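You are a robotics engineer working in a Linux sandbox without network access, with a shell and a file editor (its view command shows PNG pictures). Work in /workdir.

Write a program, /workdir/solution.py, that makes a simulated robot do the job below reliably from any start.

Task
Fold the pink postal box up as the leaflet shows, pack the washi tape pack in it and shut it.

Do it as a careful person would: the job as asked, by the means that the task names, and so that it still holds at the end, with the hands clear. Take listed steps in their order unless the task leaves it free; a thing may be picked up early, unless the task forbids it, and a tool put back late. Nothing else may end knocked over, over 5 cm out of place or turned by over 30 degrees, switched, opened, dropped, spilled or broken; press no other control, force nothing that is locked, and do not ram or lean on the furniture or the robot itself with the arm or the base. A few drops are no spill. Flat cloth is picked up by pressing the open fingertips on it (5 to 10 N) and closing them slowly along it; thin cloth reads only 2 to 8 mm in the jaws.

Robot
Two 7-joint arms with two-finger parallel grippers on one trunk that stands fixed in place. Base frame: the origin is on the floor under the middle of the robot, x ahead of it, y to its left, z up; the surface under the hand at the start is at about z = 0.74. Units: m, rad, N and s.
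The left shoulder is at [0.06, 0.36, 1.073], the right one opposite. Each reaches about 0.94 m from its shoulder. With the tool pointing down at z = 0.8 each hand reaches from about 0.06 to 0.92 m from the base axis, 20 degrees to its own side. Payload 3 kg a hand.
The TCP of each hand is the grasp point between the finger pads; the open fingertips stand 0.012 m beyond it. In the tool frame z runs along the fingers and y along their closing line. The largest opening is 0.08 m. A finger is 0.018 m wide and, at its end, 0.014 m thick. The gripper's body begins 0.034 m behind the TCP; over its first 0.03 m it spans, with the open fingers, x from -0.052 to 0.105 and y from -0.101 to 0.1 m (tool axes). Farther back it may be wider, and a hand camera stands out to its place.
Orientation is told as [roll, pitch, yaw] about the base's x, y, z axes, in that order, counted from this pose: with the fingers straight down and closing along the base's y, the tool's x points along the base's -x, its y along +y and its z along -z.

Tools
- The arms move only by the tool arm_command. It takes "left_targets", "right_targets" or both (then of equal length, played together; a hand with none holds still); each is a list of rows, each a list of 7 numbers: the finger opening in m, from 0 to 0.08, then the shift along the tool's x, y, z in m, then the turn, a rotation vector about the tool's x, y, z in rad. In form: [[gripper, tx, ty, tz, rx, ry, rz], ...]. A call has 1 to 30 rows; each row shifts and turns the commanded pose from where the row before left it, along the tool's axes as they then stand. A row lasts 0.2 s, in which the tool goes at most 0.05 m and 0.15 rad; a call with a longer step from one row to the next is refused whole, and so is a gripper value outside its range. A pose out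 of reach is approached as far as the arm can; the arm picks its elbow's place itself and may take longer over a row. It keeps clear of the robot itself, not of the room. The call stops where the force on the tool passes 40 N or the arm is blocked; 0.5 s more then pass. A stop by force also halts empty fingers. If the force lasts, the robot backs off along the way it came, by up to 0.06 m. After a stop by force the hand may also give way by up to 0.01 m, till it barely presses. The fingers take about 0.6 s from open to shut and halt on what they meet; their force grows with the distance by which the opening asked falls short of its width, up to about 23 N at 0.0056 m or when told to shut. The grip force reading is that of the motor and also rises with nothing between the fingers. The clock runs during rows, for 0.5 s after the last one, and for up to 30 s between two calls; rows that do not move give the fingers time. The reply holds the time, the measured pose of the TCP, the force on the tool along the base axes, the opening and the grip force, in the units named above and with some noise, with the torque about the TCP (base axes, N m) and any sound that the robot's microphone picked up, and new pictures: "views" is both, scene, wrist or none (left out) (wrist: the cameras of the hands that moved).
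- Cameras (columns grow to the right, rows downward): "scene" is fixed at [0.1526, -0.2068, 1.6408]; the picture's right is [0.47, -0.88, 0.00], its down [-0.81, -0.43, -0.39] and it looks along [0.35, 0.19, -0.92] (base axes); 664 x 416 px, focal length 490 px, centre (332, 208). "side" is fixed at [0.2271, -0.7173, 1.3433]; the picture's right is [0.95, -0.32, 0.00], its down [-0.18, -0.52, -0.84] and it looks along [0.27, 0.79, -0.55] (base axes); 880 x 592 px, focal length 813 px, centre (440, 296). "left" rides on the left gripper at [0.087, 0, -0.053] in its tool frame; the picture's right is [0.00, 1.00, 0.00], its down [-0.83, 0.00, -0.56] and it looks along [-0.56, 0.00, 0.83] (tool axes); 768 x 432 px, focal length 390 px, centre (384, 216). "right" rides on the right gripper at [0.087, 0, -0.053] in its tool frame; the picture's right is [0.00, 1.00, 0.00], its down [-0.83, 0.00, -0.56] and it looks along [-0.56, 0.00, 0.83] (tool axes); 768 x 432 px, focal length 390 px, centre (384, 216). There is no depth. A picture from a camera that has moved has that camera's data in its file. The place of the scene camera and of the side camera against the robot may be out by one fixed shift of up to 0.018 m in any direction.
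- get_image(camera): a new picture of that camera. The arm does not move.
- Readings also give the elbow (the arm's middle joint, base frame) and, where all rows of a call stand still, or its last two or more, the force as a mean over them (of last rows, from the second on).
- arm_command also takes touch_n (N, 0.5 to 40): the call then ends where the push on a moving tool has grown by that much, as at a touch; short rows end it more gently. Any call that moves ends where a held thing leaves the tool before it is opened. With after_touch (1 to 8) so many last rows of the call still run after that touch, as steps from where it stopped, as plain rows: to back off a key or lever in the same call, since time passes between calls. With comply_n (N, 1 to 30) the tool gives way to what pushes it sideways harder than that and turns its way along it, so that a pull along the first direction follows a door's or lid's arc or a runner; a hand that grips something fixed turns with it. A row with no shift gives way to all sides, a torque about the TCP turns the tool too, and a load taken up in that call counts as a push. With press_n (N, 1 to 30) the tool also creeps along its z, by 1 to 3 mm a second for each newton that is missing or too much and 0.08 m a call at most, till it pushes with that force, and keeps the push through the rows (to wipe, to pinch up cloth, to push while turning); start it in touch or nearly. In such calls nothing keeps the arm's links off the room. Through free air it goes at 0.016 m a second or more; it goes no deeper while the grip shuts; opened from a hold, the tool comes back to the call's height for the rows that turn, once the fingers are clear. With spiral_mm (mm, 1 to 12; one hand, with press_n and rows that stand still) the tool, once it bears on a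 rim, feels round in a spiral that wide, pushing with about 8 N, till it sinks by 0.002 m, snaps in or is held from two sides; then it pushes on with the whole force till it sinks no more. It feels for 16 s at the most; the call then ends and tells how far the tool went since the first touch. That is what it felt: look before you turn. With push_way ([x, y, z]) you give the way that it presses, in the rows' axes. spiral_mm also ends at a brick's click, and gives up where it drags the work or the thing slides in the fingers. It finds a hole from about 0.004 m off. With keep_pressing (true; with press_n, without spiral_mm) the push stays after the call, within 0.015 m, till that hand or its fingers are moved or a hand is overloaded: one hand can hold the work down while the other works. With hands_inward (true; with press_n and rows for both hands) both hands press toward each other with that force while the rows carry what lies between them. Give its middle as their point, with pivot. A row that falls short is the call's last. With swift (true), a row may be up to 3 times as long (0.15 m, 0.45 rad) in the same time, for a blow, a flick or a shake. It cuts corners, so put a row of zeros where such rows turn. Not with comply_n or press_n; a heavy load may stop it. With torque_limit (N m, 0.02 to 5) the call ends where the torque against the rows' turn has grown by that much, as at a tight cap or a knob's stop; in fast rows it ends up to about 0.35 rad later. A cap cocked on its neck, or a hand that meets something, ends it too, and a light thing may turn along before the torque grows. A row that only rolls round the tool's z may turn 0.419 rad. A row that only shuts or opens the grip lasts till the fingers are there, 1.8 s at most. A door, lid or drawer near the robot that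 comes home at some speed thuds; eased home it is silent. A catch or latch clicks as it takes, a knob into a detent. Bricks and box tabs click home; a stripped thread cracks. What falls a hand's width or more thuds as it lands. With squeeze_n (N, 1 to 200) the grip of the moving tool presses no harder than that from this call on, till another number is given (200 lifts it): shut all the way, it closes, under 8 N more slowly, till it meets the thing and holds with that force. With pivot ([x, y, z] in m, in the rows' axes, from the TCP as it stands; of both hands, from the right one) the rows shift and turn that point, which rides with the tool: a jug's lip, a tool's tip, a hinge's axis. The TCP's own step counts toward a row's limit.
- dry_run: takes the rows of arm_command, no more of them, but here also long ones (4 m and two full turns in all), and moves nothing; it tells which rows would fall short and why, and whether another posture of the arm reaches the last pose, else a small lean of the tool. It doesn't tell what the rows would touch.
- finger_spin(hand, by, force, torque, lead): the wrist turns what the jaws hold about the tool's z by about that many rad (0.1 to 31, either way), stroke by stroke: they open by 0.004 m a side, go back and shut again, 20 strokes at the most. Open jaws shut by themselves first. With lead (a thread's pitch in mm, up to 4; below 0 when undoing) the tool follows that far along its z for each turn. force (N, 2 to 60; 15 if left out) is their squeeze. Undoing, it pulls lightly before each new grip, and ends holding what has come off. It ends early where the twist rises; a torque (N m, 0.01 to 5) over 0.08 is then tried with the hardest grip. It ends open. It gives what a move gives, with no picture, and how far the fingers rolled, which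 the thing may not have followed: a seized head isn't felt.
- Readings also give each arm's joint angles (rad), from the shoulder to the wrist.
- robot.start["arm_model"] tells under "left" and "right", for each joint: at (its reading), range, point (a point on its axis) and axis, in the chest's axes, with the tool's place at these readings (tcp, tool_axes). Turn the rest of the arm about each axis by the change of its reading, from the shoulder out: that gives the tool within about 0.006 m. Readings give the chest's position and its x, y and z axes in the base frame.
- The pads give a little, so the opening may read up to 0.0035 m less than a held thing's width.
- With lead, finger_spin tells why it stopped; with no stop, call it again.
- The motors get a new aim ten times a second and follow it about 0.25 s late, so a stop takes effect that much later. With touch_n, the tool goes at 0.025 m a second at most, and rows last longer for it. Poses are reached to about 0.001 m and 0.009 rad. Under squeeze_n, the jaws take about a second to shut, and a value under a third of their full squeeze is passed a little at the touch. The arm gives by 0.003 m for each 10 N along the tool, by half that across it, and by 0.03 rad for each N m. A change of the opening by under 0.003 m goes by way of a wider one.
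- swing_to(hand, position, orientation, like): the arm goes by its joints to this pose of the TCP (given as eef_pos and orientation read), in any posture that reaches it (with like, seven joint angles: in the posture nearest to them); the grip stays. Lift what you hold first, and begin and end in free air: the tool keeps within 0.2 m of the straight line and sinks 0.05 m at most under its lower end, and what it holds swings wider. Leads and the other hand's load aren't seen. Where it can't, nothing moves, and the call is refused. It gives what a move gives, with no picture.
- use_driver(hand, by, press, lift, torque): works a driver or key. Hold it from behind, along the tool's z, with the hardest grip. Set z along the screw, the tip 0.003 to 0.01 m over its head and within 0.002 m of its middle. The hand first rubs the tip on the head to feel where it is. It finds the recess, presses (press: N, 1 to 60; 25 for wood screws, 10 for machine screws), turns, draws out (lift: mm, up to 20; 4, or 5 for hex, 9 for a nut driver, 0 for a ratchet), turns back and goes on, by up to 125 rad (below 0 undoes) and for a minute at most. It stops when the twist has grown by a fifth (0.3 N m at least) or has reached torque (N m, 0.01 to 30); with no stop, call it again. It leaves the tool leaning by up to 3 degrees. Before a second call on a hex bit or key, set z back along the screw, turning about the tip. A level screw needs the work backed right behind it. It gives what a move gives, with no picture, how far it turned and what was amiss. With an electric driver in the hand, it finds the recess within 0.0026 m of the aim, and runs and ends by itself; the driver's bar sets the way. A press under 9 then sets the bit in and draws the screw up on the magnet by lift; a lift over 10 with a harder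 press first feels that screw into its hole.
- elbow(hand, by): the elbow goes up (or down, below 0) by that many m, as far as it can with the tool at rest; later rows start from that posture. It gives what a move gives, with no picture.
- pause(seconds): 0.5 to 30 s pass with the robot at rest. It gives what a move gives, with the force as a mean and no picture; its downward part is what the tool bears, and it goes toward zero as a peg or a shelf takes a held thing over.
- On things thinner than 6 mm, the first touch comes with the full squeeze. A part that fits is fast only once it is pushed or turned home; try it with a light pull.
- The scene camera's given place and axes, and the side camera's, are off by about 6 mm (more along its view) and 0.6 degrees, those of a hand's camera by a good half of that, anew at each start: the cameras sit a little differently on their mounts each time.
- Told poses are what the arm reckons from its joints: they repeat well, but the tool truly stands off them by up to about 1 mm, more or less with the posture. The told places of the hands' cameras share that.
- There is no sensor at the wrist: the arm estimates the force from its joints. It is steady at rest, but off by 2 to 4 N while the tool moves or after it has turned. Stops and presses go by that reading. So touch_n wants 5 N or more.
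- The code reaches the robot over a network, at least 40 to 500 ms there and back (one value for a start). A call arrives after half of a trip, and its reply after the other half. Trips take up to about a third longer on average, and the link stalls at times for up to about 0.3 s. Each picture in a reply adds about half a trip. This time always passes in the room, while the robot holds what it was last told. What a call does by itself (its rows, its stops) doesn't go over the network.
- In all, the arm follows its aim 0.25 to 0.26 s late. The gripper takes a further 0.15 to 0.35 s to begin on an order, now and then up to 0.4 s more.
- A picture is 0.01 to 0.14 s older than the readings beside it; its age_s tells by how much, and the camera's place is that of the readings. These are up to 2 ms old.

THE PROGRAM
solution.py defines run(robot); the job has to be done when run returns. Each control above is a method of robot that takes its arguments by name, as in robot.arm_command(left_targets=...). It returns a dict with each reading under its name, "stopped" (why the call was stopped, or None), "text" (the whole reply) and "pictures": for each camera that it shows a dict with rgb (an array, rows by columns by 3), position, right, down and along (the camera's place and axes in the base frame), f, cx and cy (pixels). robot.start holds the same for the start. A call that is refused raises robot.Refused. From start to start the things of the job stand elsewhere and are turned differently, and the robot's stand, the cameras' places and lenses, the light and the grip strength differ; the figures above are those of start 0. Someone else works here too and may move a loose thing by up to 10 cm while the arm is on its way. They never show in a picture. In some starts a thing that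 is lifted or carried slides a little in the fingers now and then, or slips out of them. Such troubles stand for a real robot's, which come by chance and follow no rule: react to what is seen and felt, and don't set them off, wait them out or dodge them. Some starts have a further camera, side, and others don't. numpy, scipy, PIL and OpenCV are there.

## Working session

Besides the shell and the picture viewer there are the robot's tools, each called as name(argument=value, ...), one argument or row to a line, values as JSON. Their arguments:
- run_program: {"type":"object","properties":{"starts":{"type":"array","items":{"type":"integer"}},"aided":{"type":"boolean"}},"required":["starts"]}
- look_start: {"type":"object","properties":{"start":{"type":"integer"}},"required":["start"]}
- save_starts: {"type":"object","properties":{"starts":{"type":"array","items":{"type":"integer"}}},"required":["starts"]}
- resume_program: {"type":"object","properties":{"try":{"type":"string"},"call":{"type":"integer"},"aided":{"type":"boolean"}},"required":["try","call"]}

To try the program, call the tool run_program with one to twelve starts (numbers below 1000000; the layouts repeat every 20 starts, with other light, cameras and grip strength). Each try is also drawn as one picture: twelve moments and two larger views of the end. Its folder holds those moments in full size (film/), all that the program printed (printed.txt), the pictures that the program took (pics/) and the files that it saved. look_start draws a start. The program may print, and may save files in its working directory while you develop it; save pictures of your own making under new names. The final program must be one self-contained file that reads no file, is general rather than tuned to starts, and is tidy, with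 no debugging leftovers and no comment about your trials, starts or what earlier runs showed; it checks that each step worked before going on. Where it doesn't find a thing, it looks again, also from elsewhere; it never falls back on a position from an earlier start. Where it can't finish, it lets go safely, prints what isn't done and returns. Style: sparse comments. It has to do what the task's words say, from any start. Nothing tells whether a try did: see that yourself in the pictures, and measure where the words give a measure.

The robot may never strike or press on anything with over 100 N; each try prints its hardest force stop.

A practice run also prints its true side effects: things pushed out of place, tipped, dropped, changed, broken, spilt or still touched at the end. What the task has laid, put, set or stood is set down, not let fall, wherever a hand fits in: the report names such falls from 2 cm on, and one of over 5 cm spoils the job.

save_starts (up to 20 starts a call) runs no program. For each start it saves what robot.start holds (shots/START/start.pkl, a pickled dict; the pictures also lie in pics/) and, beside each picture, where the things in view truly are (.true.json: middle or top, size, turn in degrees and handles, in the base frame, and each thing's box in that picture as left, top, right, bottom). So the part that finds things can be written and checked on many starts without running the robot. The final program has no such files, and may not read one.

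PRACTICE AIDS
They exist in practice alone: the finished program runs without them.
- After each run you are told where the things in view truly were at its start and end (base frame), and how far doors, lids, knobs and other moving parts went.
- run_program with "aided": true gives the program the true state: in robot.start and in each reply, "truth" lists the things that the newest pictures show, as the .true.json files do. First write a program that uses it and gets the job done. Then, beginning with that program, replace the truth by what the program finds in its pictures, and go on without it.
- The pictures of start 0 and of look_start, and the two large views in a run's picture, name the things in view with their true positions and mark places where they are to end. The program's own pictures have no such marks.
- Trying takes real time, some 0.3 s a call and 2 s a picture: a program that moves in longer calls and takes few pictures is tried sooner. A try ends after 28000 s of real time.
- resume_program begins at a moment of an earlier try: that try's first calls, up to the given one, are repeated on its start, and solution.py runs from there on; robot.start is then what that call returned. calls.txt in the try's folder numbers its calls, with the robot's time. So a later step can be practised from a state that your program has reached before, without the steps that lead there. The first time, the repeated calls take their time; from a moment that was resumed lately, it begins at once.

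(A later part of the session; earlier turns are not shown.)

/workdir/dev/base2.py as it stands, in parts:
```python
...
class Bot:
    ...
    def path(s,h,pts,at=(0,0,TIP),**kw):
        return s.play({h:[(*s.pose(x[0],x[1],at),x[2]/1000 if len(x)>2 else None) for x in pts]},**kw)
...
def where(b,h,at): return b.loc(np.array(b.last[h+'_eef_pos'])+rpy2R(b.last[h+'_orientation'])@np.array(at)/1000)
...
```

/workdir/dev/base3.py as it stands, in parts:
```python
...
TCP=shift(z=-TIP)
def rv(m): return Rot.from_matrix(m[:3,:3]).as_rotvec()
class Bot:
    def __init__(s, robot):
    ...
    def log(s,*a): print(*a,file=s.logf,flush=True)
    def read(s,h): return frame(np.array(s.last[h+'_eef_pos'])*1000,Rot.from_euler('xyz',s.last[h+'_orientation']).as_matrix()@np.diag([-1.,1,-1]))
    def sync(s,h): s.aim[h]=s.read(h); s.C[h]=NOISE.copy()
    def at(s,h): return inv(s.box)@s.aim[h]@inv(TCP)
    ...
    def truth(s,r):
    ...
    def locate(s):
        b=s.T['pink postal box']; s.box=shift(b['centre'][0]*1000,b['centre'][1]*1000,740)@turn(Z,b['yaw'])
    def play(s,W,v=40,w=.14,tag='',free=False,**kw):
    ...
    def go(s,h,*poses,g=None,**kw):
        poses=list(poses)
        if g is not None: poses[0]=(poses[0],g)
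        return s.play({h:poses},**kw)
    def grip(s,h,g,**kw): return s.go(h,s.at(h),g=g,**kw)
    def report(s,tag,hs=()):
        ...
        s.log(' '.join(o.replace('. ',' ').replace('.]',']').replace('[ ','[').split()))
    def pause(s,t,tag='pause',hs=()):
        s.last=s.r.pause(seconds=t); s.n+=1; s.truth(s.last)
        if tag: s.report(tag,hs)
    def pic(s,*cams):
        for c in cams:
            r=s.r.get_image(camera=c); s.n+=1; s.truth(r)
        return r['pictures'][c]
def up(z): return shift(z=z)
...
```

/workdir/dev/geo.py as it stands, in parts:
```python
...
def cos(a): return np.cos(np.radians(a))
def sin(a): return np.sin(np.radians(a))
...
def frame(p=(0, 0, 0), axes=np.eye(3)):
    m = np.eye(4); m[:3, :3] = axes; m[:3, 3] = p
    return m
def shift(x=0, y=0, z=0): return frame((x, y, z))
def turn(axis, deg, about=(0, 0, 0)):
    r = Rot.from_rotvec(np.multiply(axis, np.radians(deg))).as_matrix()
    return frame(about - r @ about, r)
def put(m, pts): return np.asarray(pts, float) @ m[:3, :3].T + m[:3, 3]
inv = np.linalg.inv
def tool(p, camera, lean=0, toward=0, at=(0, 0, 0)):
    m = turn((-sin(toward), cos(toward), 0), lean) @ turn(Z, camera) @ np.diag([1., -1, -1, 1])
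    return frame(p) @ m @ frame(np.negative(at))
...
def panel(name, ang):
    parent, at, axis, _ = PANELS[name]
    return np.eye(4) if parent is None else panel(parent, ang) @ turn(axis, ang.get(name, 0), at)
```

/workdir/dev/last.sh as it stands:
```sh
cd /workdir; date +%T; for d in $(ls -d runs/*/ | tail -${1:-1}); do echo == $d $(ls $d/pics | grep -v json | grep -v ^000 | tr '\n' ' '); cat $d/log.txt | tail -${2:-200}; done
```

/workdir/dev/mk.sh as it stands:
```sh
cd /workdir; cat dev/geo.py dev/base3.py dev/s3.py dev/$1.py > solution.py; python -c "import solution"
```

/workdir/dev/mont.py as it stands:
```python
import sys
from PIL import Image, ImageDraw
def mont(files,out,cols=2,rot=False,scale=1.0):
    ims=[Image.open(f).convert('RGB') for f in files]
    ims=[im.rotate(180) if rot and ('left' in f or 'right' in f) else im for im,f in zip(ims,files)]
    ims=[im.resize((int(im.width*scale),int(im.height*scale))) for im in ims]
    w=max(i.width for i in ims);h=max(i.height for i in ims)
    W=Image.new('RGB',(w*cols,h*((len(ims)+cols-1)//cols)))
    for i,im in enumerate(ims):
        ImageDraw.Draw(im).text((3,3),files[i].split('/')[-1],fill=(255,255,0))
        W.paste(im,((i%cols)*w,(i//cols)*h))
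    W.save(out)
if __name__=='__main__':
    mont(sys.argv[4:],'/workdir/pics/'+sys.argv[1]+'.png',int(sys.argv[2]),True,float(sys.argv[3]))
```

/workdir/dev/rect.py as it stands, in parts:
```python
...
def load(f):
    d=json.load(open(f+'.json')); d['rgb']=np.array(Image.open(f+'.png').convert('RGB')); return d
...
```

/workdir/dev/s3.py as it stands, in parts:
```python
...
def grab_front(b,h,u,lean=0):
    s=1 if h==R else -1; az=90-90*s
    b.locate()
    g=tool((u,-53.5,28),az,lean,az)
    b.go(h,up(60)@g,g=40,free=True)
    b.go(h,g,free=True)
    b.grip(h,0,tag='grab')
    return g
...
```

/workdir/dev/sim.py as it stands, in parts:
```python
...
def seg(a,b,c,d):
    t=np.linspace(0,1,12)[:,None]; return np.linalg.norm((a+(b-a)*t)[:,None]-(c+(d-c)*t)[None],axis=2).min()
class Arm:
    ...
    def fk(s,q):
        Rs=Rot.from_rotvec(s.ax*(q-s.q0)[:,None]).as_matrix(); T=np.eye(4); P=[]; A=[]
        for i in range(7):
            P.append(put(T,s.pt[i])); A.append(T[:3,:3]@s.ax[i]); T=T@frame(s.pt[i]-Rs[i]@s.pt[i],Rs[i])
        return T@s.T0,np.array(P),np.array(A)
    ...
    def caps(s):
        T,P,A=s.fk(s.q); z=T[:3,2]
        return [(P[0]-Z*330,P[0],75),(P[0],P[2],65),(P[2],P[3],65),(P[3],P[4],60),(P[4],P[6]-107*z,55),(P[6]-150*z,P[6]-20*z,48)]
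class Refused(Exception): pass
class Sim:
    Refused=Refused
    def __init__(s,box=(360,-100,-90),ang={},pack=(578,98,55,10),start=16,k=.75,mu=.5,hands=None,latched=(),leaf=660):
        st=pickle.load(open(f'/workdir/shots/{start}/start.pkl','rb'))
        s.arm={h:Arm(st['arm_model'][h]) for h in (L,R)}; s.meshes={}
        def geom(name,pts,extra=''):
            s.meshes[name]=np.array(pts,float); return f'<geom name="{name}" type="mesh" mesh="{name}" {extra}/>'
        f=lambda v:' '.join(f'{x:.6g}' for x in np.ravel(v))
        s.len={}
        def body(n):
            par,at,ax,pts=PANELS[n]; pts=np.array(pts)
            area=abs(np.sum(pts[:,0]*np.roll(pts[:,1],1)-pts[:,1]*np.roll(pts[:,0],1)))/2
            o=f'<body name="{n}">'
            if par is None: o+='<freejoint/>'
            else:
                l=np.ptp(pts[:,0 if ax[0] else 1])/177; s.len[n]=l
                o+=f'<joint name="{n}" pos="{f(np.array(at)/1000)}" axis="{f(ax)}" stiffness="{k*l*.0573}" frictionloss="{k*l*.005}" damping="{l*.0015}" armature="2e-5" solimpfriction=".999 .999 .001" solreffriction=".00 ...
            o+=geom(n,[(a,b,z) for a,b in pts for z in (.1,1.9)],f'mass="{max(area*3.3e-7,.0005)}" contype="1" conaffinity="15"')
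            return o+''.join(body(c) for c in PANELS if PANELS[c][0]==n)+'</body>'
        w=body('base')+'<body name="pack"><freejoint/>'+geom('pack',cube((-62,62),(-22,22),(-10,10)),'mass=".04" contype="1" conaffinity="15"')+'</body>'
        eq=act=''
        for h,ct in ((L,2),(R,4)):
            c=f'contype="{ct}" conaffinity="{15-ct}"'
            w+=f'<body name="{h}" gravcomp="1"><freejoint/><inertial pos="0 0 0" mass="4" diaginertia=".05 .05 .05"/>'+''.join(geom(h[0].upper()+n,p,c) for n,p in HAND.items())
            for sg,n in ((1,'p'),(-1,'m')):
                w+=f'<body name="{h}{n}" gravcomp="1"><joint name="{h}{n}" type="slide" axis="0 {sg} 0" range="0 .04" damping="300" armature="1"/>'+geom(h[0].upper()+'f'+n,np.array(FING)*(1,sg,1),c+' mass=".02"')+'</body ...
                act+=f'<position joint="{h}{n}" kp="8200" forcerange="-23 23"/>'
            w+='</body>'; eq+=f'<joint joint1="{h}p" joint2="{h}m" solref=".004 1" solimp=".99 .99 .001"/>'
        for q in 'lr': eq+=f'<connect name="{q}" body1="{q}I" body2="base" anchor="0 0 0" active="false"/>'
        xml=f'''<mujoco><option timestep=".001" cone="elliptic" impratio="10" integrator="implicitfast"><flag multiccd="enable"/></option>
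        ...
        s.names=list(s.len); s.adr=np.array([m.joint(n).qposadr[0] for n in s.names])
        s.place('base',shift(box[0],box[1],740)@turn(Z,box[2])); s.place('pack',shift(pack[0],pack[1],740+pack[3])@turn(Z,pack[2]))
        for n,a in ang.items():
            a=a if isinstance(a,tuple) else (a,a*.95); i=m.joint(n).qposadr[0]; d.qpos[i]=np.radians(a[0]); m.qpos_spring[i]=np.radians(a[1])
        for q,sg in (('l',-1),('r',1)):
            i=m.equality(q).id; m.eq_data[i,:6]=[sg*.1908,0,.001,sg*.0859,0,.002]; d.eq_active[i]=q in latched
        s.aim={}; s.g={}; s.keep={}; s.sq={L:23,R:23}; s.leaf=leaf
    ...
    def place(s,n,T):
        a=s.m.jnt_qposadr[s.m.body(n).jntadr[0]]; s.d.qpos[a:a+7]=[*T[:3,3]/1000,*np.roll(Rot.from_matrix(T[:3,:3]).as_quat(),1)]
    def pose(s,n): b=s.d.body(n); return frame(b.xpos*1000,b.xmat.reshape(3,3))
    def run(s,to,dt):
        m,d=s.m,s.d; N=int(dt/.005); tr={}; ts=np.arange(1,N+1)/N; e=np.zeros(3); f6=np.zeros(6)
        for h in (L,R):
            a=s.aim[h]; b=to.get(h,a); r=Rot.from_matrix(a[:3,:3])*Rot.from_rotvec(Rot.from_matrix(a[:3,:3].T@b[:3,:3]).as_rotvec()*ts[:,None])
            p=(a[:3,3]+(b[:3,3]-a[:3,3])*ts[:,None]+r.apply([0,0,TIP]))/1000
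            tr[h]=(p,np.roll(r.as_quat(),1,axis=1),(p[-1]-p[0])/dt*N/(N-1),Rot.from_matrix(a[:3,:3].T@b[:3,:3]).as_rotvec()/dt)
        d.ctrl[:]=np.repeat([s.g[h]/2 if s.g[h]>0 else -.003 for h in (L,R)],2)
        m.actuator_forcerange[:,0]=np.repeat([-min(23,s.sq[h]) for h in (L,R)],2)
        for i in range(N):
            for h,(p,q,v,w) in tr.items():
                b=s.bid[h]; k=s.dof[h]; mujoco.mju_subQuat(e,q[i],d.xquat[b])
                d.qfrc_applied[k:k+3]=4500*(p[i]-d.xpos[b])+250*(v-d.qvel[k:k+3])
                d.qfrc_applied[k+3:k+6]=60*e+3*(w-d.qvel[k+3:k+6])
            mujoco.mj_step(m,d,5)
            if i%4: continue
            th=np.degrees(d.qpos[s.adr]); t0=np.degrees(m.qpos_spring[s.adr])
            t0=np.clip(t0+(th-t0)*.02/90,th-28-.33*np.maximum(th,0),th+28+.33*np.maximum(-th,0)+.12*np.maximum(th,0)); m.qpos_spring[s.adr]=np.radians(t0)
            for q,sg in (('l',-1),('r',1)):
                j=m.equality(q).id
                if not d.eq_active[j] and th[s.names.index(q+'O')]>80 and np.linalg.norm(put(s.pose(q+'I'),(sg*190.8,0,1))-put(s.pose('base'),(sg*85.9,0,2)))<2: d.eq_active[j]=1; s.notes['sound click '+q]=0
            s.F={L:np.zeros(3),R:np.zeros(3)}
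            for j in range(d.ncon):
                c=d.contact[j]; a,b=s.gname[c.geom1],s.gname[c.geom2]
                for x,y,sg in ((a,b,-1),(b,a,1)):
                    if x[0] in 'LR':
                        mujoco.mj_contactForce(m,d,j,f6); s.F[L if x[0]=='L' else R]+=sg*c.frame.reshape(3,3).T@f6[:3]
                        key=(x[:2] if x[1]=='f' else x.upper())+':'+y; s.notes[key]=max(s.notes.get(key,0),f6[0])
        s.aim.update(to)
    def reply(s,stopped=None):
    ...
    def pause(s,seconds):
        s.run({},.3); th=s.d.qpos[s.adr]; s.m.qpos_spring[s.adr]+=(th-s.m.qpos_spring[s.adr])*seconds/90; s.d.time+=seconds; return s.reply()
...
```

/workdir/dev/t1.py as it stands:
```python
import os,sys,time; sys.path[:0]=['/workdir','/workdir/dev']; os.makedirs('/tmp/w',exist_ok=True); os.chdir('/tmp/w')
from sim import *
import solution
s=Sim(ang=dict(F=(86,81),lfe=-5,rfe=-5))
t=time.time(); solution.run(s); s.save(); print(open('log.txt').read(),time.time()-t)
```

resume_program(
  try="022_start16",
  call=22,
  aided=true,
)

```text
start 16: the program ran to its end; ended at 91 s after 25 calls; force stops 0; side effects: post box front is still touched; picture: runs/027_start16/film.png
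truly, at the start (base frame, m): pink postal box middle [0.359, -0.101, 0.741], turned -94.0 degrees; washi tape pack middle [0.578, 0.098, 0.75], turned 55.0 degrees; pink postal box inside top [0.363, -0.101, 0.742], turned -94.0 degrees; pink postal box right back ear middle [0.427, -0.218, 0.741], turned to 0.0 degrees (shut 90.0, open 0.0); pink postal box right lid wing middle [0.507, -0.212, 0.741], turned to 0.0 degrees (shut 90.0, open 0.0); leaflet middle [0.784, -0.115, 0.873], turned -90.0 degrees; pink postal box right inner wall middle [0.347, -0.267, 0.741], turned to 0.0 degrees (shut 90.0, open 0.0); pink postal box right wall top middle [0.349, -0.242, 0.741], turned to 0.0 degrees (shut 90.0, open 0.0); letter peg middle [0.475, -0.5, 0.767], turned -90.0 degrees; pink postal box left lid wing middle [0.522, -0.013, 0.741], turned to 0.0 degrees (shut 90.0, open 0.0); pink postal box right outer wall middle [0.351, -0.215, 0.741], turned to 0.0 degrees (shut 90.0, open 0.0); letter peg middle [0.42, -0.5, 0.767], turned -90.0 degrees; letter peg middle [0.53, -0.5, 0.767], turned -90.0 degrees; letter rack middle [0.475, -0.5, 0.75], turned -90.0 degrees; pink postal box lid middle [0.513, -0.112, 0.741], turned to -0.0 degrees (shut 90.0, open 0.0); pink postal box back wall middle [0.437, -0.106, 0.741], turned to -0.0 degrees (shut 90.0, open 0.0)
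truly, at the end (base frame, m): pink postal box middle [0.363, -0.099, 0.741], turned -95.0 degrees; washi tape pack middle [0.578, 0.098, 0.75], turned 55.0 degrees; pink postal box inside top [0.367, -0.1, 0.742], turned -95.0 degrees; pink postal box front wall middle [0.309, -0.095, 0.765], turned to 89.9 degrees (shut 90.0, open 0.0); pink postal box left front ear middle [0.317, 0.016, 0.763], turned to -5.3 degrees (shut 90.0, open 0.0); pink postal box left outer wall middle [0.373, 0.015, 0.741], turned to 0.2 degrees (shut 90.0, open 0.0); pink postal box back wall middle [0.426, -0.105, 0.763], turned to 64.0 degrees (shut 90.0, open 0.0); pink postal box left wall top middle [0.375, 0.041, 0.741], turned to -0.0 degrees (shut 90.0, open 0.0); pink postal box left back ear middle [0.435, 0.006, 0.761], turned to 0.1 degrees (shut 90.0, open 0.0); pink postal box right front ear middle [0.297, -0.205, 0.763], turned to -5.3 degrees (shut 90.0, open 0.0); pink postal box left inner wall middle [0.377, 0.067, 0.741], turned to -0.0 degrees (shut 90.0, open 0.0); pink postal box right outer wall middle [0.352, -0.214, 0.741], turned to 0.4 degrees (shut 90.0, open 0.0); pink postal box right lid wing middle [0.481, -0.21, 0.795], turned to 1.4 degrees (shut 90.0, open 0.0); pink postal box right back ear middle [0.416, -0.216, 0.761], turned to 0.0 degrees (shut 90.0, open 0.0); pink postal box lid middle [0.488, -0.111, 0.794], turned to -52.8 degrees (shut 90.0, open 0.0); pink postal box right wall top middle [0.35, -0.24, 0.741], turned to -0.0 degrees (shut 90.0, open 0.0)
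truly, parts that move: pink postal box right back ear turns from 90 (shut) to 0 (open) degrees: 0 at the start, 0 to 0 on the way, 0 at the end; pink postal box right lid wing turns from 90 (shut) to 0 (open) degrees: 0 at the start, -3.4 to 1.6 on the way, 1.4 at the end; pink postal box right inner wall turns from 90 (shut) to 0 (open) degrees: 0 at the start, 0 to 0 on the way, -0 at the end; pink postal box right wall top turns from 90 (shut) to 0 (open) degrees: 0 at the start, 0 to 0 on the way, -0 at the end; pink postal box left lid wing turns from 90 (shut) to 0 (open) degrees: 0 at the start, 0 to 0 on the way, 0 at the end; pink postal box right outer wall turns from 90 (shut) to 0 (open) degrees: 0 at the start, 0 to 2.1 on the way, 0.4 at the end; pink postal box lid turns from 90 (shut) to 0 (open) degrees: -0 at the start, -95.9 to 11.9 on the way, -52.8 at the end; pink postal box back wall turns from 90 (shut) to 0 (open) degrees: -0 at the start, -0 to 128.5 on the way, 64 at the end
```

```bash
cd /workdir && sh dev/last.sh; d=$(ls -d runs/*/ | tail -1); python dev/mont.py m 3 0.6 $(ls $d/pics/*side.png | tail -6)
```

```text
01:09:47
== runs/027_start16/ 032_scene.png 034_scene.png 041_side.png 044_side.png 047_side.png 051_side.png 060_scene.png 061_side.png
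[6:57] grab l[-30 -53 28] e[0.1 0.4 0.1] F[-0 -1 -0] g1.9 |box[-0 1 1] 0/0 F=90 lfe=-5 rfe=-5
[7:60] raised r[113 153 79] e[0.2 -0.2 -0.2] F[2 -2 -1] g70.0 l[-30 -49 138] e[-0.3 -0.5 0.7] F[-0 -3 -1] g1.9 |box[0 -4 92] 0/22 F=78
[8:62] under r[80 152 32] e[-0.3 -1 -0.7] F[2 -2 -2] g70.0 |box[0 -4 92] 0/22
[10:65] lifted r[104 113 128] e[0.7 0 -0.4] F[2 -1 -4] g70.0 l[-30 -63 35] e[0.3 0 0.8] F[0 -2 0] g1.9 |box[1 -6 33] 0/26 F=96 rw=2
[12:68] closing r[104 135 105] e[-0.1 -0.2 -0.3] F[-0 -3 -4] g4.9 |box[0 -5 33] 0/25 F=95 B=2 lid=3 rw=-3
[13:69] pinch r[104 135 105] e[-0.3 -0.7 -0.2] F[-2 -5 -4] g1.5 |box[0 -2 29] 0/20 F=90 B=7 lid=12 rw=-1
[15:71] mid r[108 98 128] e[4.2 8.7 4 ] F[9 13 6] g1.7 |box[-1 -20 31] -2/33 F=108 B=11 rO=2 lid=-2
[16:73] over r[106 54 92] e[1.7 2.4 0.7] F[4 4 -1] g1.7 |box[-1 -5 15] -1/8 F=80 B=127 rO=0 lid=-94
[18:82] pause l[-32 -65 34] e[-1.6 -2.2 -0.6] F[-3 -5 -2] g1.9 r[106 54 92] e[1.6 2.1 0.7] F[4 3 -1] g1.7 |box[0 -4 15] -1/8 lid=-96
[19:84] return r[105 90 119] e[0.9 0.5 -0.2] F[3 -1 -2] g1.7 |box[0 -3 24] -1/16 F=86 B=78 lid=-59
[20:86] open r[104 90 119] e[0.1 0.8 -0.2] F[1 -1 -3] g60.0 |box[0 -1 15] 0/6 F=77 lid=-54
[22:88] down l[-31 -54 29] e[-0.8 -0 0.5] F[0 -3 2] g1.9 |box[-1 -0 1] 0/0 F=90 B=64 rw=1
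[25:90] end |box[0 -1 1] 0/0
```

```bash
cd /workdir && python - <<'EOF'
s=open('dev/sim.py').read()
s=s.replace("k=.75,mu","k=100,mu").replace('stiffness="{k*l*.0573}" frictionloss="{k*l*.005}" damping="{l*.0015}"','stiffness="{k/13*l*.0573}" frictionloss="{k*l*.00007}" damping="{l*.004}"').replace("area*3.3e-7","area*5.3e-7")
a=s.index("            t0=np.clip(t0+"); e=s.index("            for q,sg in (('l',-1),('r',1)):\n                j=")
s=s[:a]+"""            s.peak=np.maximum(s.peak,abs(th)); gap=13+.43*(s.peak-13); m.jnt_stiffness[s.jid]=s.My/gap*.0573
            rev=np.minimum(gap,36); t0=np.clip(t0+(th-t0)*.02/90,th-np.where(t0>=0,gap,rev),th+np.where(t0<=0,gap,rev)); m.qpos_spring[s.adr]=np.radians(t0)
"""+s[e:]
s=s.replace("        s.place('base',","        s.jid=[m.joint(n).id for n in s.names]; s.My=k*np.array([s.len[n] for n in s.names]); s.peak=np.array([13+abs(np.ravel(ang.get(n,0))[-1])/.6 for n in s.names])\n        s.place('base',")
open('dev/sim.py','w').write(s)
EOF
cat >> dev/s3.py <<'EOF'
def side_of(h): return (1,'r') if h==R else (-1,'l')
def step_ear(b,h,end,peak=155):
    s,k=side_of(h); e=1 if end=='b' else -1; wall='B' if e>0 else 'F'; G=70
    W=panel(wall,{wall:b.ang[wall]})
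    def P(phi,r=34,dz=0):
        p=put(W,(s*(88.4+r*cos(phi)),e*(53.5+30),1+r*sin(phi)))
        return tool(p+Z*(dz-16),-90,at=(0,s*(G/2+7),0))
    b.go(h,P(-45,40,60),g=G,free=True)
    b.go(h,P(-45,40),*[P(a) for a in np.linspace(-25,peak-19,12)],tag=k+end+'e')
    b.pic('side')
    b.pause(3,'')
    b.go(h,*[P(a) for a in np.linspace(peak-30,50,5)],P(50,38,60),tag='off',free=True)
def step_side(b,h,g,V=-22):
    s,k=side_of(h); o=L if h==R else R; az=90-90*s
    def P(u,z,lean,gap=0,v=V,c=13): return tool((s*u,v,z),-90,lean,az,(0,s*(gap/2+c),0)),gap
    roll=turn(Y,-s*8,(-s*188,0,0))
    b.play({o:[roll@g],h:[P(215,70,33)]},free=h,tag='rolled')
    b.go(h,P(205,19,33),P(182,19,33),P(181,40,33),v=12,tag='under')
    b.pic('side')
    b.play({o:[turn(Y,-s*a,(-s*188,0,0))@g for a in (6,4,2,0)],h:[P(u,z,33) for u,z in ((181,43),(180,43),(176,43),(168,43))]},tag='down')
    b.go(h,*[P(90.7+85*cos(a),1+85*sin(a),33-(a-30)*.2) for a in range(35,91,5)],tag='raised')
    b.go(h,*[P(88-40*sin(a),52+34*cos(a),20-a*.1) for a in range(10,61,10)],tag='bent')
    b.go(h,P(63,66,12,10,c=0),P(62,64,12,25,c=0),P(62,62,12,36,c=0),P(62,61,12,36,c=0),tag='opened')
    b.pic('side')
    b.go(h,*[P(62,z,l,36,c=0) for z,l in ((55,12),(48,12),(42,11),(36,9),(30,6),(24,3),(19,0))],tag='straddle')
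    b.go(h,*[P(93-gap,19,0,gap,c=0) for gap in (30,24,18,13,8)],tag='closing')
    b.go(h,P(88.3,19,0,0,c=0),P(88.3,19,0,0,c=0),tag='squeezed')
    b.pic('side')
    b.grip(h,30,tag='open')
    b.go(h,up(70)@b.at(h),free=True,tag='off')
EOF
cat > dev/e28.py <<'EOF'
def run(robot):
    b=Bot(robot)
    b.pic('scene'); b.locate()
    b.grip(L,40,tag='let go')
    g=grab_front(b,L,-45,15)
    step_ear(b,R,'b'); step_ear(b,R,'f')
    step_side(b,R,g)
    b.pic('side')
EOF
sed -i 's/^s=Sim.*/s=Sim(**eval("dict("+sys.argv[1]+")"))/' dev/t1.py
sh dev/mk.sh e28; python dev/t1.py "ang=dict(F=(86,81),lfe=-5,rfe=-5,B=(66,72),lid=(-53,-50))"
```

```text
[2:1] let go l[-238 323 231] e[0 -0 0] F[0 0 0] g40.0 |box[0 -0 1] 0/0 F=84 B=66 lfe=-5 rfe=-5 lid=-53
[5:6] grab l[-45 -54 28] e[0 -0 0] F[-0 -0 0] g1.7 |box[-0 -0 1] 0/0 F=90 B=65 {Lf:F=15}
[7:10] rbe r[106 45 22] e[0 -0.1 0.1] F[0 -1 1] g70.0 |box[-1 0 1] 0/0 B=57 rbe=160 {Lf:F=24 Rf:rw=5 Rf:rbe=14 Rf:table=0 RBODY:lid=1 RBODY:rw=1}
[10:15] off r[155 40 85] e[-0 -0 -0] F[0 0 0] g70.0 |box[-1 0 1] 0/0 rbe=93 {Lf:F=7 Rf:rbe=1}
[12:20] rfe r[106 -30 15] e[0 0.1 0.1] F[0 1 0] g70.0 |box[-1 -0 1] -0/0 B=63 rfe=159 lid=-56 {RJOINT4=0 Lf:F=26 RREACH=10 Rf:rfe=3}
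[15:25] off r[155 -24 75] e[-0 -0 -0] F[0 0 0] g70.0 |box[-1 -0 1] -0/0 rfe=92 {Lf:F=16 Rf:rfe=1}
[16:26] rolled l[-50 -53 48] e[0 0 -0] F[0 0 -0] g1.7 r[226 -22 63] e[-0 -0 0] F[0 0 0] g-1.1 |box[-2 -0 22] 0/9 F=84 lO=4 lT=2 lI=2 {Lf:F=6 RJOINT4=0}
[17:28] under r[192 -22 33] e[0.1 -0 -0 ] F[0 -0 -0] g-1.1 |box[-3 -0 21] -0/9 rO=2 {Lf:F=6 RBODY:table=25 Rf:rI=0}
[19:29] down l[-45 -54 28] e[-0.4 -0.1 -0 ] F[-2 -0 -0] g1.7 r[179 -22 36] e[0.3 0.1 0 ] F[1 0 0] g-1.1 |box[-1 -0 1] 0/0 F=90 lO=0 rO=23 rT=10 rI=10 {Lf:F=11 Rf:rI=3}
[20:32] raised r[103 -22 81] e[0.2 0 0.1] F[1 0 0] g-1.1 |box[-1 0 1] 0/0 rO=84 rT=7 rI=7 {Lf:F=7 Rf:rI=1}
[21:33] bent r[66 -22 66] e[0.2 0 0.3] F[1 0 1] g-1.1 |box[-1 -0 1] 0/0 rbe=95 rO=91 rT=50 rI=12 {Lf:F=7 Rf:rI=2}
[22:34] opened r[80 -22 58] e[0 0 0.3] F[0 0 1] g36.0 |box[-1 0 1] 0/0 rO=89 rT=60 {Lf:F=7 Rf:rI=1 LBLK:Rbody=9 RBODY:Lblk=9}
[24:36] straddle r[83 -22 25] e[0 0 0] F[-1 -0 1] g36.3 |box[-4 -0 1] 0/0 rbe=88 rT=49 rI=96 !!stopped right: force limit {Lf:F=14 Rf:rI=3 LBLK:Rbody=31 RBODY:Lblk=31}
[25:36] closing r[82 -22 22] e[0 0 0] F[-1 -0 1] g30.6 |box[-6 -0 1] 0/0 rT=45 rI=110 !!stopped right: force limit {Lf:F=21 Rf:rI=6 LBLK:Rbody=53 RBODY:Lblk=53}
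[26:37] squeezed r[87 -22 19] e[-1.2 -0.1 0.4] F[7 -0 8] g7.0 |box[-1 -0 1] -0/0 rfe=89 rbe=90 rT=47 rI=130 {Lf:F=23 Rf:rI=26 LBLK:Rbody=21 RBODY:Lblk=21 Rf:rO=20}
[28:38] open r[87 -22 20] e[-0.9 -0 0.8] F[-5 1 5] g30.7 |box[-1 -0 1] 0/0 rT=42 rI=116 {Lf:F=23 Rf:rI=11 LBLK:Rbody=13 RBODY:Lblk=13}
[29:39] off r[88 -22 89] e[0.1 0 -0.1] F[0 0 0] g30.0 |box[-2 -0 1] 0/0 rbe=83 rO=50 rT=34 rI=73 {Lf:F=18 Rf:rI=5}
 6.384799242019653
```

```bash
cd /workdir && cat > dev/e28.py <<'EOF'
def run(robot):
    b=Bot(robot)
    b.pic('scene'); b.locate()
    b.grip(L,40,tag='let go')
    g=grab_front(b,L,-62,22)
    b.go(L,up(5)@g,shift(0,50,5)@g,shift(0,50)@g,v=15); b.box=b.box@shift(0,50)
    step_ear(b,R,'b'); step_ear(b,R,'f')
    step_side(b,R,g)
    b.pic('side')
EOF
sed -i 's/P(205,19,33),P(182,19,33)/P(205,23,33),P(182,23,33)/; s/b.go(h,P(-45,40,60),g=G/b.go(h,P(-32,40,60),g=G/; s/b.go(h,P(-45,40),/b.go(h,P(-32,40),/' dev/s3.py
sh dev/mk.sh e28; python dev/t1.py "ang=dict(F=(86,81),lfe=-5,rfe=-5,B=(66,72),lid=(-53,-50))" | grep -o '^[^ ]* [a-z]*\|{.*' | paste -sd' '
```

```text
[2:1] let [5:6] grab {Lf:F=9} [8:12] rbe {Lf:F=25 Rf:rw=5 Rf:table=81 Rf:rbe=8 RBODY:lid=1 RBODY:rw=0} [11:17] off {Lf:F=7 Rf:rbe=1} [13:21] rfe {Lf:F=24 RJOINT4=0 Rf:rfe=2} [16:26] off {Lf:F=17 Rf:rfe=1} [17:27] rolled {Lf:F=6} [18:29] under {Lf:F=15 RBODY:table=1 Rf:rI=0} [20:30] down {Lf:F=15 Rf:rI=3} [21:33] raised {Lf:F=7 Rf:rI=1} [22:35] bent {Lf:F=7 Rf:rI=1} [23:36] opened {Lf:F=6 Rf:rI=1} [25:37] straddle {Lf:F=6 Rf:rI=3} [26:39] closing {Lf:F=20 Rf:rI=19 Rf:rO=13} [27:39] squeezed {Lf:F=14 Rf:rO=12 Rf:rI=22} [29:40] open {Lf:F=19 Rf:rO=1 Rf:rI=14} [30:41] off {Lf:F=17 Rf:rI=5}  
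```

resume_program(
  try="027_start16",
  call=45,
  aided=true,
)

```text
start 16: the program ran to its end; ended at 139 s after 31 calls; force stops 1, the hardest at 46 N; side effects: post box front is still touched; picture: runs/028_start16/film.png
truly, at the start (base frame, m): pink postal box middle [0.359, -0.101, 0.741], turned -94.0 degrees; washi tape pack middle [0.578, 0.098, 0.75], turned 55.0 degrees; pink postal box inside top [0.363, -0.101, 0.742], turned -94.0 degrees; pink postal box right back ear middle [0.427, -0.218, 0.741], turned to 0.0 degrees (shut 90.0, open 0.0); pink postal box right lid wing middle [0.507, -0.212, 0.741], turned to 0.0 degrees (shut 90.0, open 0.0); leaflet middle [0.784, -0.115, 0.873], turned -90.0 degrees; pink postal box right inner wall middle [0.347, -0.267, 0.741], turned to 0.0 degrees (shut 90.0, open 0.0); pink postal box right wall top middle [0.349, -0.242, 0.741], turned to 0.0 degrees (shut 90.0, open 0.0); letter peg middle [0.475, -0.5, 0.767], turned -90.0 degrees; pink postal box left lid wing middle [0.522, -0.013, 0.741], turned to 0.0 degrees (shut 90.0, open 0.0); pink postal box right outer wall middle [0.351, -0.215, 0.741], turned to 0.0 degrees (shut 90.0, open 0.0); letter peg middle [0.42, -0.5, 0.767], turned -90.0 degrees; letter peg middle [0.53, -0.5, 0.767], turned -90.0 degrees; letter rack middle [0.475, -0.5, 0.75], turned -90.0 degrees; pink postal box lid middle [0.513, -0.112, 0.741], turned to -0.0 degrees (shut 90.0, open 0.0); pink postal box back wall middle [0.437, -0.106, 0.741], turned to -0.0 degrees (shut 90.0, open 0.0)
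truly, at the end (base frame, m): pink postal box middle [0.412, -0.101, 0.741], turned -94.0 degrees; washi tape pack middle [0.578, 0.098, 0.75], turned 55.0 degrees; pink postal box inside top [0.416, -0.101, 0.742], turned -94.0 degrees; pink postal box left front ear middle [0.366, 0.015, 0.764], turned to -3.9 degrees (shut 90.0, open 0.0); pink postal box front wall middle [0.359, -0.096, 0.765], turned to 90.6 degrees (shut 90.0, open 0.0); pink postal box left outer wall middle [0.421, 0.014, 0.742], turned to 0.8 degrees (shut 90.0, open 0.0); pink postal box left wall top middle [0.423, 0.04, 0.742], turned to 1.3 degrees (shut 90.0, open 0.0); pink postal box right front ear middle [0.373, -0.194, 0.763], turned to 70.4 degrees (shut 90.0, open 0.0); pink postal box right back ear middle [0.451, -0.205, 0.77], turned to 57.5 degrees (shut 90.0, open 0.0); pink postal box left inner wall middle [0.425, 0.066, 0.744], turned to 1.3 degrees (shut 90.0, open 0.0); pink postal box left back ear middle [0.485, 0.006, 0.761], turned to 0.4 degrees (shut 90.0, open 0.0); pink postal box right outer wall middle [0.403, -0.215, 0.741], turned to 0.3 degrees (shut 90.0, open 0.0); pink postal box right wall top middle [0.401, -0.241, 0.742], turned to 24.7 degrees (shut 90.0, open 0.0); pink postal box back wall middle [0.477, -0.106, 0.763], turned to 62.6 degrees (shut 90.0, open 0.0); pink postal box right inner wall middle [0.399, -0.265, 0.753], turned to -1.0 degrees (shut 90.0, open 0.0); pink postal box right lid wing middle [0.534, -0.211, 0.79], turned to -1.4 degrees (shut 90.0, open 0.0)
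truly, parts that move: pink postal box right back ear turns from 90 (shut) to 0 (open) degrees: 0 at the start, 0 to 94 on the way, 57.5 at the end; pink postal box right lid wing turns from 90 (shut) to 0 (open) degrees: 0 at the start, -6.1 to 1.6 on the way, -1.4 at the end; pink postal box right inner wall turns from 90 (shut) to 0 (open) degrees: 0 at the start, -1.1 to 14.5 on the way, -1 at the end; pink postal box right wall top turns from 90 (shut) to 0 (open) degrees: 0 at the start, 0 to 28 on the way, 24.7 at the end; pink postal box left lid wing turns from 90 (shut) to 0 (open) degrees: 0 at the start, 0 to 0 on the way, 0 at the end; pink postal box right outer wall turns from 90 (shut) to 0 (open) degrees: 0 at the start, 0 to 9.5 on the way, 0.3 at the end; pink postal box lid turns from 90 (shut) to 0 (open) degrees: -0 at the start, -95.6 to 13.1 on the way, -51.8 at the end; pink postal box back wall turns from 90 (shut) to 0 (open) degrees: -0 at the start, -0 to 128 on the way, 62.6 at the end
```

```bash
cd /workdir && sh dev/last.sh; d=$(ls -d runs/*/ | tail -1); python dev/mont.py m 3 0.6 $(ls $d/pics/*side.png | tail -6)
```

```text
01:12:40
== runs/028_start16/ 062_scene.png 072_side.png 079_side.png 085_side.png 091_side.png 096_side.png 099_side.png
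[2:93] let go l[-28 -54 31] e[-0.1 -0.1 -0 ] F[-1 -2 -1] g39.8 |box[-1 -1 1] 0/0 F=86 B=65 lfe=-4 rfe=-5 lid=-51
[5:96] grab l[-62 -54 26] e[-0.4 -0.4 -1.3] F[0 -3 -1] g1.9 |box[0 -1 1] 0/0 F=90
[8:103] rbe r[113 51 28] e[7.1 5.2 5.2] F[24 10 12] g66.3 |box[-16 4 1] 10/0 F=95 B=92 rbe=94 rw=-2
[11:109] off r[155 40 85] e[0 -0.1 0 ] F[0 1 0] g69.9 |box[-0 -1 1] 0/0 F=90 B=67 rbe=58
[13:115] rfe r[129 -19 15] e[0 0 0] F[0 1 -0] g69.9 |box[-0 -1 1] 0/0 B=65 rfe=123 !!right hand out of reach, approached as far as the arm can: row 12 (row 12: the arm would meet the other arm; short by 0.009 m and
[16:120] off r[129 -19 15] e[0 0 0] F[-0 0 0] g69.9 |box[-0 -1 1] 0/0 !!right hand out of reach, approached as far as the arm can: row 1 (row 1: the arm would meet the other arm; short by 0.02 m and 0.0
[17:121] rolled l[-68 -54 44] e[-0.5 -0 -0.9] F[1 -1 -1] g1.9 r[226 -22 63] e[0.2 -0.1 0 ] F[0 -1 -2] g0.0 |box[-2 -1 23] 0/9 F=85 rfe=70 lO=2 lT=3 lI=3
[18:124] under r[192 -22 33] e[0.2 -0.5 0 ] F[1 -0 -1] g0.0 |box[-2 -1 23] 0/9
[20:125] down l[-63 -53 28] e[-0.7 0.3 -0.4] F[-2 -3 1] g1.9 r[179 -23 36] e[-0.2 -0.7 -0.2] F[2 1 -1] g0.0 |box[-0 0 2] 0/1 F=89 lT=1 rO=10 rT=28 rI=14
[21:128] raised r[103 -22 81] e[-0.3 -0.3 -0.4] F[1 0 0] g0.0 |box[-0 -1 1] 0/0 B=63 rO=0 rT=25 rI=-1
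[22:130] bent r[66 -23 65] e[-0.3 -0.6 -0.6] F[-0 1 -1] g0.0 |box[-0 -1 1] 0/0
[23:131] opened r[79 -23 57] e[-0.5 -0.8 -0.2] F[-1 -1 0] g36.0 |box[-0 -1 1] 0/0
[25:133] straddle r[80 -20 48] e[0 0 0] F[0 -1 6] g37.4 |box[-2 -1 1] 1/0 F=92 rfe=64 !!right hand out of reach, approached as far as the arm can: row 5 (row 5: the arm would meet the other arm; short by 0.005 m and 0 !!stopped in row 5 (right hand): the force on the tool passed its limit at 46 N (the readings are from after the stop); the commande
[26:134] closing r[79 -19 45] e[0 0 0] F[-1 2 26] g29.8 |box[-1 -2 1] 1/0 rfe=74 !!right hand out of reach, approached as far as the arm can: row 1 (row 1: the arm would meet the other arm; short by 0.008 m and 0.
[27:135] squeezed r[79 -19 43] e[0 0 0] F[-1 2 13] g0.0 |box[-1 -2 1] 0/0 rfe=109 !!right hand out of reach, approached as far as the arm can: row 1 (row 1: the arm would meet the other arm; short by 0.028 m and 0.
[29:138] open r[80 -18 45] e[0.9 1.2 1.7] F[0 2 6] g29.9 |box[-0 -2 1] 0/0 rfe=75
[30:139] off r[79 -21 110] e[0.1 -1 -1.8] F[0 -0 -1] g29.9 |box[-0 -1 1] 0/0 rfe=70
```

```bash
cd /workdir && python dev/mont.py m 2 0.8 runs/028_start16/pics/072_side.png runs/028_start16/pics/079_side.png; cat > dev/arms.py <<'EOF'
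import sys; sys.path.insert(0,'/workdir/dev')
from sim import *
st=pickle.load(open('/workdir/shots/16/start.pkl','rb')); A={h:Arm(st['arm_model'][h]) for h in (L,R)}
J=[json.loads(l) for l in open(sys.argv[1]+'/joints.txt')]
for i in map(int,sys.argv[2:]):
    A[L].q,A[R].q=map(np.array,J[i]); a,b=A[L].caps(),A[R].caps()
    G=np.array([[seg(x[0],x[1],y[0],y[1])-x[2]-y[2] for y in b] for x in a]); k=np.unravel_index(G.argmin(),G.shape)
    print(i,'gap',round(G.min()),k,*[f"{h} q{np.round(A[h].q,1)} el{A[h].fk(A[h].q)[1][3].round()} wr{A[h].fk(A[h].q)[1][4].round()} tcp{A[h].fk(A[h].q)[0][:3,3].round()}" for h in (L,R)],sep='\n  ')
EOF
python dev/arms.py runs/028_start16 11 20
```

```text
11
  gap
  111
  (np.int64(5), np.int64(3))
  left q[ 0.2  0.6  0.7  2.5  0.6 -0.1 -1.5] el[ 262.  256. 1307.] wr[285.  59. 968.] tcp[364. -30. 778.]
  right q[-1.4 -0.7  2.1  2.7  1.5  0.6 -0.5] el[  91. -123. 1295.] wr[ 311. -178.  974.] tcp[ 382. -229.  767.]
20
  gap
  109
  (np.int64(4), np.int64(3))
  left q[ 0.3  0.5  0.6  2.5  0.6 -0.  -1.5] el[ 260.  255. 1309.] wr[286.  59. 970.] tcp[364. -30. 778.]
  right q[-1.4 -0.4  2.1  2.7  1.4  0.5 -0.5] el[ 103. -184. 1344.] wr[ 310. -167. 1011.] tcp[ 385. -181.  799.]
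```

View /workdir/pics/m.png

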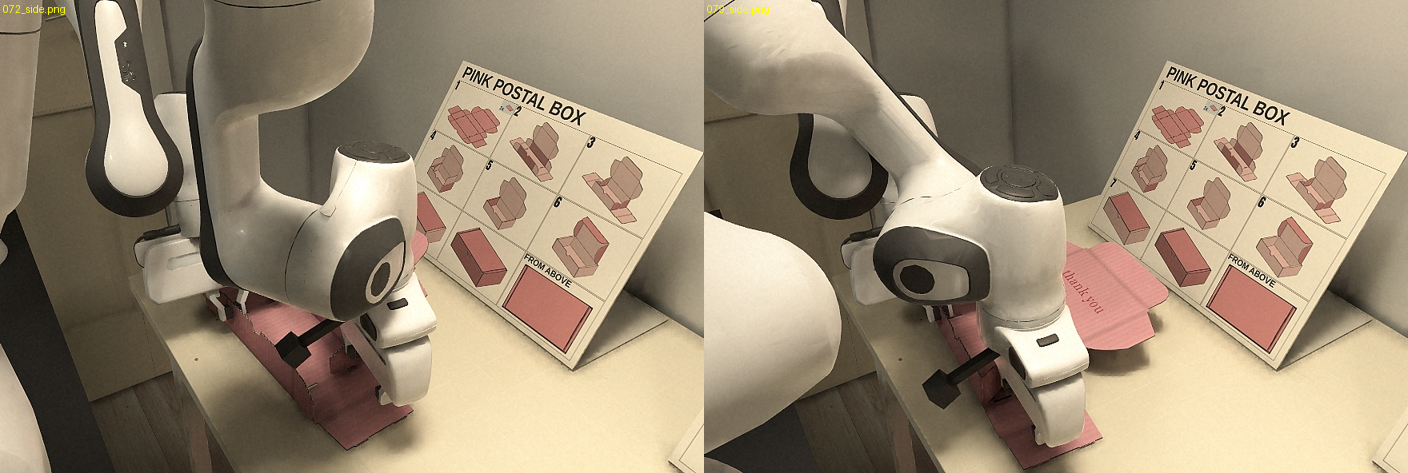

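```bash
cd /workdir && cat >> dev/geo.py <<'EOF'
def rv(m): return Rot.from_matrix(m[:3, :3]).as_rotvec()
class Chain:
    def __init__(s, m, chest):
        s.zero = np.array(m['at']); s.limits = np.array(m['range']).T
        s.points = put(chest, np.array(m['point']) * 1000)
        axes = np.array(m['axis']) @ chest[:3, :3].T
        s.axes = axes / np.linalg.norm(axes, axis=1)[:, None]
        s.tcp = chest @ frame(np.array(m['tcp']) * 1000, Rot.from_matrix(np.transpose(m['tool_axes'])).as_matrix())
    def forward(s, q):
        m, points, axes = np.eye(4), [], []
        for p, a, r in zip(s.points, s.axes, Rot.from_rotvec(s.axes * (q - s.zero)[:, None]).as_matrix()):
            points.append(put(m, p)); axes.append(m[:3, :3] @ a)
            m = m @ frame(p - r @ p, r)
        return m @ s.tcp, np.array(points), np.array(axes)
    def solve(s, goal, out=110):
        side = np.sign(s.points[0, 1]); n = side * np.cross(Z, put(goal, (0, 0, -210)) - s.points[0]); n /= np.linalg.norm(n)
        for q7 in (-.8, -2.8, 1.2):
            q = np.array([-.5, .3, 1., 2.3, -.4, .9, q7])
            for it in range(80):
                m, p, a = s.forward(q)
                w = .1 * (it < 60)
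                e = np.r_[goal[:3, 3] - m[:3, 3], 300 * rv(goal @ inv(m)), w * (out - n @ (p[3] - p[0]))]
                J = np.c_[np.cross(a, m[:3, 3] - p), 300 * a, w * (np.cross(a, p[3] - p) @ n) * (np.arange(7) < 3)]
                if np.abs(e).max() < .3: return q
                q = np.clip(q + np.clip(np.linalg.solve(J @ J.T + 30 * np.eye(7), J @ e), -.3, .3), s.limits[0] + .05, s.limits[1] - .05)
        return None
EOF
python - <<'EOF'
s=open('/workdir/dev/base3.py').read()
s=s.replace("def rv(m): return Rot.from_matrix(m[:3,:3]).as_rotvec()\n","")
s=s.replace("    def grip(s,h,g,**kw)","""    def swing(s,h,pose,out=110):
        m=s.box@pose@TCP; q=Chain(ARM[h],shift(z=1072.8)).solve(m,out)
        if q is None: s.log('no posture',h); return s.go(h,pose,free=True)
        try: s.last=s.r.swing_to(hand=h,position=[float(x) for x in m[:3,3]/1000],orientation=[float(x) for x in Rot.from_matrix(m[:3,:3]@np.diag([-1.,1,-1])).as_euler('xyz')],like=[float(x) for x in q])
        except s.r.Refused as e: s.log('refused',str(e)[:200]); return s.go(h,pose,free=True)
        s.n+=1; s.sync(h); s.truth(s.last)
        s.log('swing',h,round(s.last['t']),q,np.array(s.last[h+'_joint angles'])-q,s.last['stopped'] or '')
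    def grip(s,h,g,**kw)""")
import pickle
s="ARM="+repr(pickle.load(open('/workdir/shots/16/start.pkl','rb'))['arm_model'])+"\n"+s
open('/workdir/dev/base3.py','w').write(s)
s=open('/workdir/dev/sim.py').read()
s=s.replace("(P[6]-150*z,P[6]-20*z,48)]","(P[6]-150*z,P[6]-20*z,48),(P[4]-np.sign(P[0,1])*A[5]*75,P[4]-np.sign(P[0,1])*A[5]*65+(P[3]-P[4])*.35,50)]")
s=s.replace("    def pause(s,","""    def swing_to(s,hand,position,orientation,like):
        T=frame(np.array(position)*1000,Rot.from_euler('xyz',orientation).as_matrix()@np.diag([-1.,1,-1])); s.arm[hand].q=np.array(like)
        s.run({hand:T},1.); s.run({},.3); return s.reply()
    def pause(s,""")
open('/workdir/dev/sim.py','w').write(s)
s=open('/workdir/dev/s3.py').read()
s=s.replace("    b.go(h,up(60)@g,g=40,free=True)\n","    b.go(h,up(60)@g,g=40,free=True); b.swing(h,up(70)@g)\n")
s=s.replace("""    W=panel(wall,{wall:b.ang[wall]})
    def P(phi,r=34,dz=0):
""","""    a0=b.ang[wall]
    def P(phi,r=34,dz=0):
        W=panel(wall,{wall:np.interp(phi,[-20,40],[a0,88])})
""")
s=s.replace("    b.go(h,P(-32,40,60),g=G,free=True)\n","    b.go(h,P(-32,40,60),g=G,free=True)\n    if e>0: b.swing(h,P(-32,40,70))\n")
a=s.index("    b.go(h,P(205,23,33)"); e=s.index("    b.go(h,*[P(88-40*sin(a)")
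s=s[:a]+"""    b.go(h,P(205,24,32),P(179,24,32),v=12,tag='under')
    def low(a):
        hu,hz=279*cos(a)-188,279*sin(a); return P(hu+np.sqrt(97**2-(54-hz)**2)-7.5,26,32)
    rolls=(7,6,5,4,3,2,1,0)
    b.play({o:[turn(Y,-s*a,(-s*188,0,0))@g for a in rolls],h:[low(a) for a in rolls]},tag='down')
    b.go(h,*[P(90.7+97*cos(a)-7.5,97*sin(a)-28,32) for a in range(38,75,6)],tag='half')
    b.pic('side')
    b.go(h,P(103,71,29),P(97,77,25),P(91,82,21),tag='raised')
"""+s[e:]
open('/workdir/dev/s3.py','w').write(s)
EOF
python dev/arms.py runs/028_start16 11 20 | grep -A2 gap | paste -sd' '
sh dev/mk.sh e28; python dev/t1.py "ang=dict(F=(86,81),lfe=-5,rfe=-5,B=(66,72),lid=(-53,-50))" | sed 's/ [lr]\[[^|]*|/ |/'
```

```text
  gap   14   (np.int64(6), np.int64(6)) --   gap   24   (np.int64(6), np.int64(6))
[2:1] let go |box[0 -0 1] 0/0 F=84 B=66 lfe=-5 rfe=-5 lid=-53
swing left 5 [-0.1  0.4  0.9  2.6 -0.7 -0.  -0.1] [0. 0. 0. 0. 0. 0. 0.] 
[6:7] grab |box[-1 -0 1] -0/0 F=90 {Lf:F=26}
swing right 11 [-0.8  0.4  0.9  2.5 -0.7  0.5  0.7] [0. 0. 0. 0. 0. 0. 0.] 
[10:13] rbe |box[-5 -5 6] -1/3 B=103 rbe=48 lO=2 rO=-13 rT=5 rI=4 lid=-71 rw=-4 !!stopped right: force limit {Lf:F=28 Rf:rw=4 Rf:rbe=41 Rf:table=12 RBODY:lid=2 RBODY:rw=2}
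[13:17] off |box[-18 -7 5] -1/2 B=97 rbe=59 rO=-9 rT=2 rI=2 lid=-57 rw=-1 !!stopped right: force limit {Lf:F=22 RBODY:lid=2 RBODY:rw=1 Rf:rbe=44}
[15:22] rfe |box[-19 -6 3] -0/1 B=65 rfe=139 rbe=28 rO=-2 lid=-56 {Lf:F=27 Rf:rbe=7 RJOINT4=0 RJOINT3=0 Rf:rfe=2}
[18:27] off |box[-19 -6 2] -0/1 rfe=80 {Lf:F=16 Rf:rfe=1}
[19:28] rolled |box[-12 0 22] 0/9 F=85 B=64 lT=3 lI=2 {Lf:F=19}
[20:30] under |box[-12 0 21] 0/9 {Lf:F=6}
[21:31] down |box[-11 1 2] 0/1 F=90 lT=1 rO=8 rT=16 rI=13 {Lf:F=15 Rf:rI=4}
[22:33] half |box[-11 1 2] 0/1 B=55 rbe=37 rO=24 rT=71 rI=15 {Lf:F=22 Rf:rI=4}
[24:34] raised |box[-10 1 2] 0/1 B=58 rbe=30 rO=15 rT=36 rI=1 {Lf:F=22 Rf:rI=3}
[25:36] bent |box[-10 1 2] 0/1 lO=0 {Lf:F=6}
[26:37] opened |box[-10 1 2] 0/1 {Lf:F=6}
[28:38] straddle |box[-10 1 2] 0/1 {Lf:F=6}
[29:40] closing |box[-10 1 2] 0/1 rfe=71 rO=9 {Lf:F=7 Rf:rfe=3}
[30:40] squeezed |box[-7 0 2] -0/1 B=61 rfe=84 lI=1 rO=14 lid=-57 {Lf:F=21 Rf:rfe=28}
[32:41] open |box[-10 1 2] 0/1 rfe=81 {Lf:F=7 Rf:rfe=0}
[33:42] off |box[-10 1 2] 0/1 {Lf:F=6}
 6.887407302856445
```

```bash
cd /workdir && python - <<'EOF'
s=open('/workdir/dev/s3.py').read()
a=s.index("    a0=b.ang[wall]"); e=s.index("def step_side")
s=s[:a]+"""    back=40*cos(min(90,b.ang[wall]))
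    def P(du,dv,z=12): return tool((s*(88.4+du),e*(53.5-dv),z),-90,at=(0,s*(G/2+7),0))
    def A(phi,z=12):
        r=np.interp(phi,[0,90],[42,36]); return P(r*cos(phi),r*sin(phi),z)
    b.go(h,P(42,-17-back,75),g=G,free=True)
    if e>0: b.swing(h,P(42,-17-back,85))
    b.go(h,P(42,-17-back,20),P(42,-10,13),*[A(a) for a in np.linspace(0,peak-20,11)],tag=k+end+'e')
    b.pic('side')
    b.pause(3,'')
    b.go(h,*[A(a) for a in np.linspace(peak-30,50,5)],A(50,75),tag='off',free=True)
"""+s[e:]
open('/workdir/dev/s3.py','w').write(s)
EOF
sh dev/mk.sh e28; python dev/t1.py "ang=dict(F=(86,81),lfe=-5,rfe=-5,B=(66,72),lid=(-53,-50))" | sed 's/ [lr]\[[^|]*|/ |/' | tail -16
```

```text
[13:19] off |box[-1 -0 1] 0/0 rbe=85 {Lf:F=19 Rf:rbe=1}
[15:24] rfe |box[-1 -0 1] -0/0 rfe=158 {Lf:F=29 RJOINT4=0 RJOINT3=0 Rf:rfe=2}
[18:29] off |box[-1 -0 1] -0/0 B=63 rfe=91 {Lf:F=18 Rf:rfe=1}
[19:30] rolled |box[-2 -0 22] 0/9 F=85 lO=4 lT=2 lI=2 {Lf:F=6}
[20:32] under |box[-2 -0 21] -0/9 {Lf:F=7 Rf:rI=7}
[21:33] down |box[-2 -0 1] 0/0 F=90 lO=0 rO=22 rT=10 rI=10 {Lf:F=19 Rf:rI=4}
[22:35] half |box[-1 0 1] 0/0 rO=70 rT=5 rI=4 {Lf:F=6 Rf:rI=1}
[24:36] raised |box[-1 0 1] 0/0 rbe=87 rO=85 {Lf:F=7 Rf:rI=1}
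[25:37] bent |box[-1 0 1] 0/0 rbe=95 rO=91 rT=49 rI=13 {Lf:F=19 Rf:rI=2}
[26:39] opened |box[-1 -0 1] 0/0 rbe=91 rO=87 rT=61 rI=15 {Lf:F=7 Rf:rI=1}
[28:40] straddle |box[-1 0 1] 0/0 rbe=88 rT=48 rI=96 {Lf:F=6 Rf:rI=2 ARMGAP=23}
[29:42] closing |box[1 -0 1] -0/0 rfe=89 rO=89 rT=43 rI=125 {ARMGAP=21 Lf:F=19 Rf:rI=19 Rf:rO=8}
[30:42] squeezed |box[0 -0 1] -0/0 rbe=90 rT=46 rI=130 {Lf:F=20 Rf:rO=15 Rf:rI=22}
[32:43] open |box[0 -0 1] -0/0 rT=41 rI=114 {Lf:F=19 Rf:rO=1 Rf:rI=14}
[33:44] off |box[-1 -0 1] -0/0 rbe=81 rO=50 rT=34 rI=72 {Lf:F=16 Rf:rI=5}
 6.968668699264526
```

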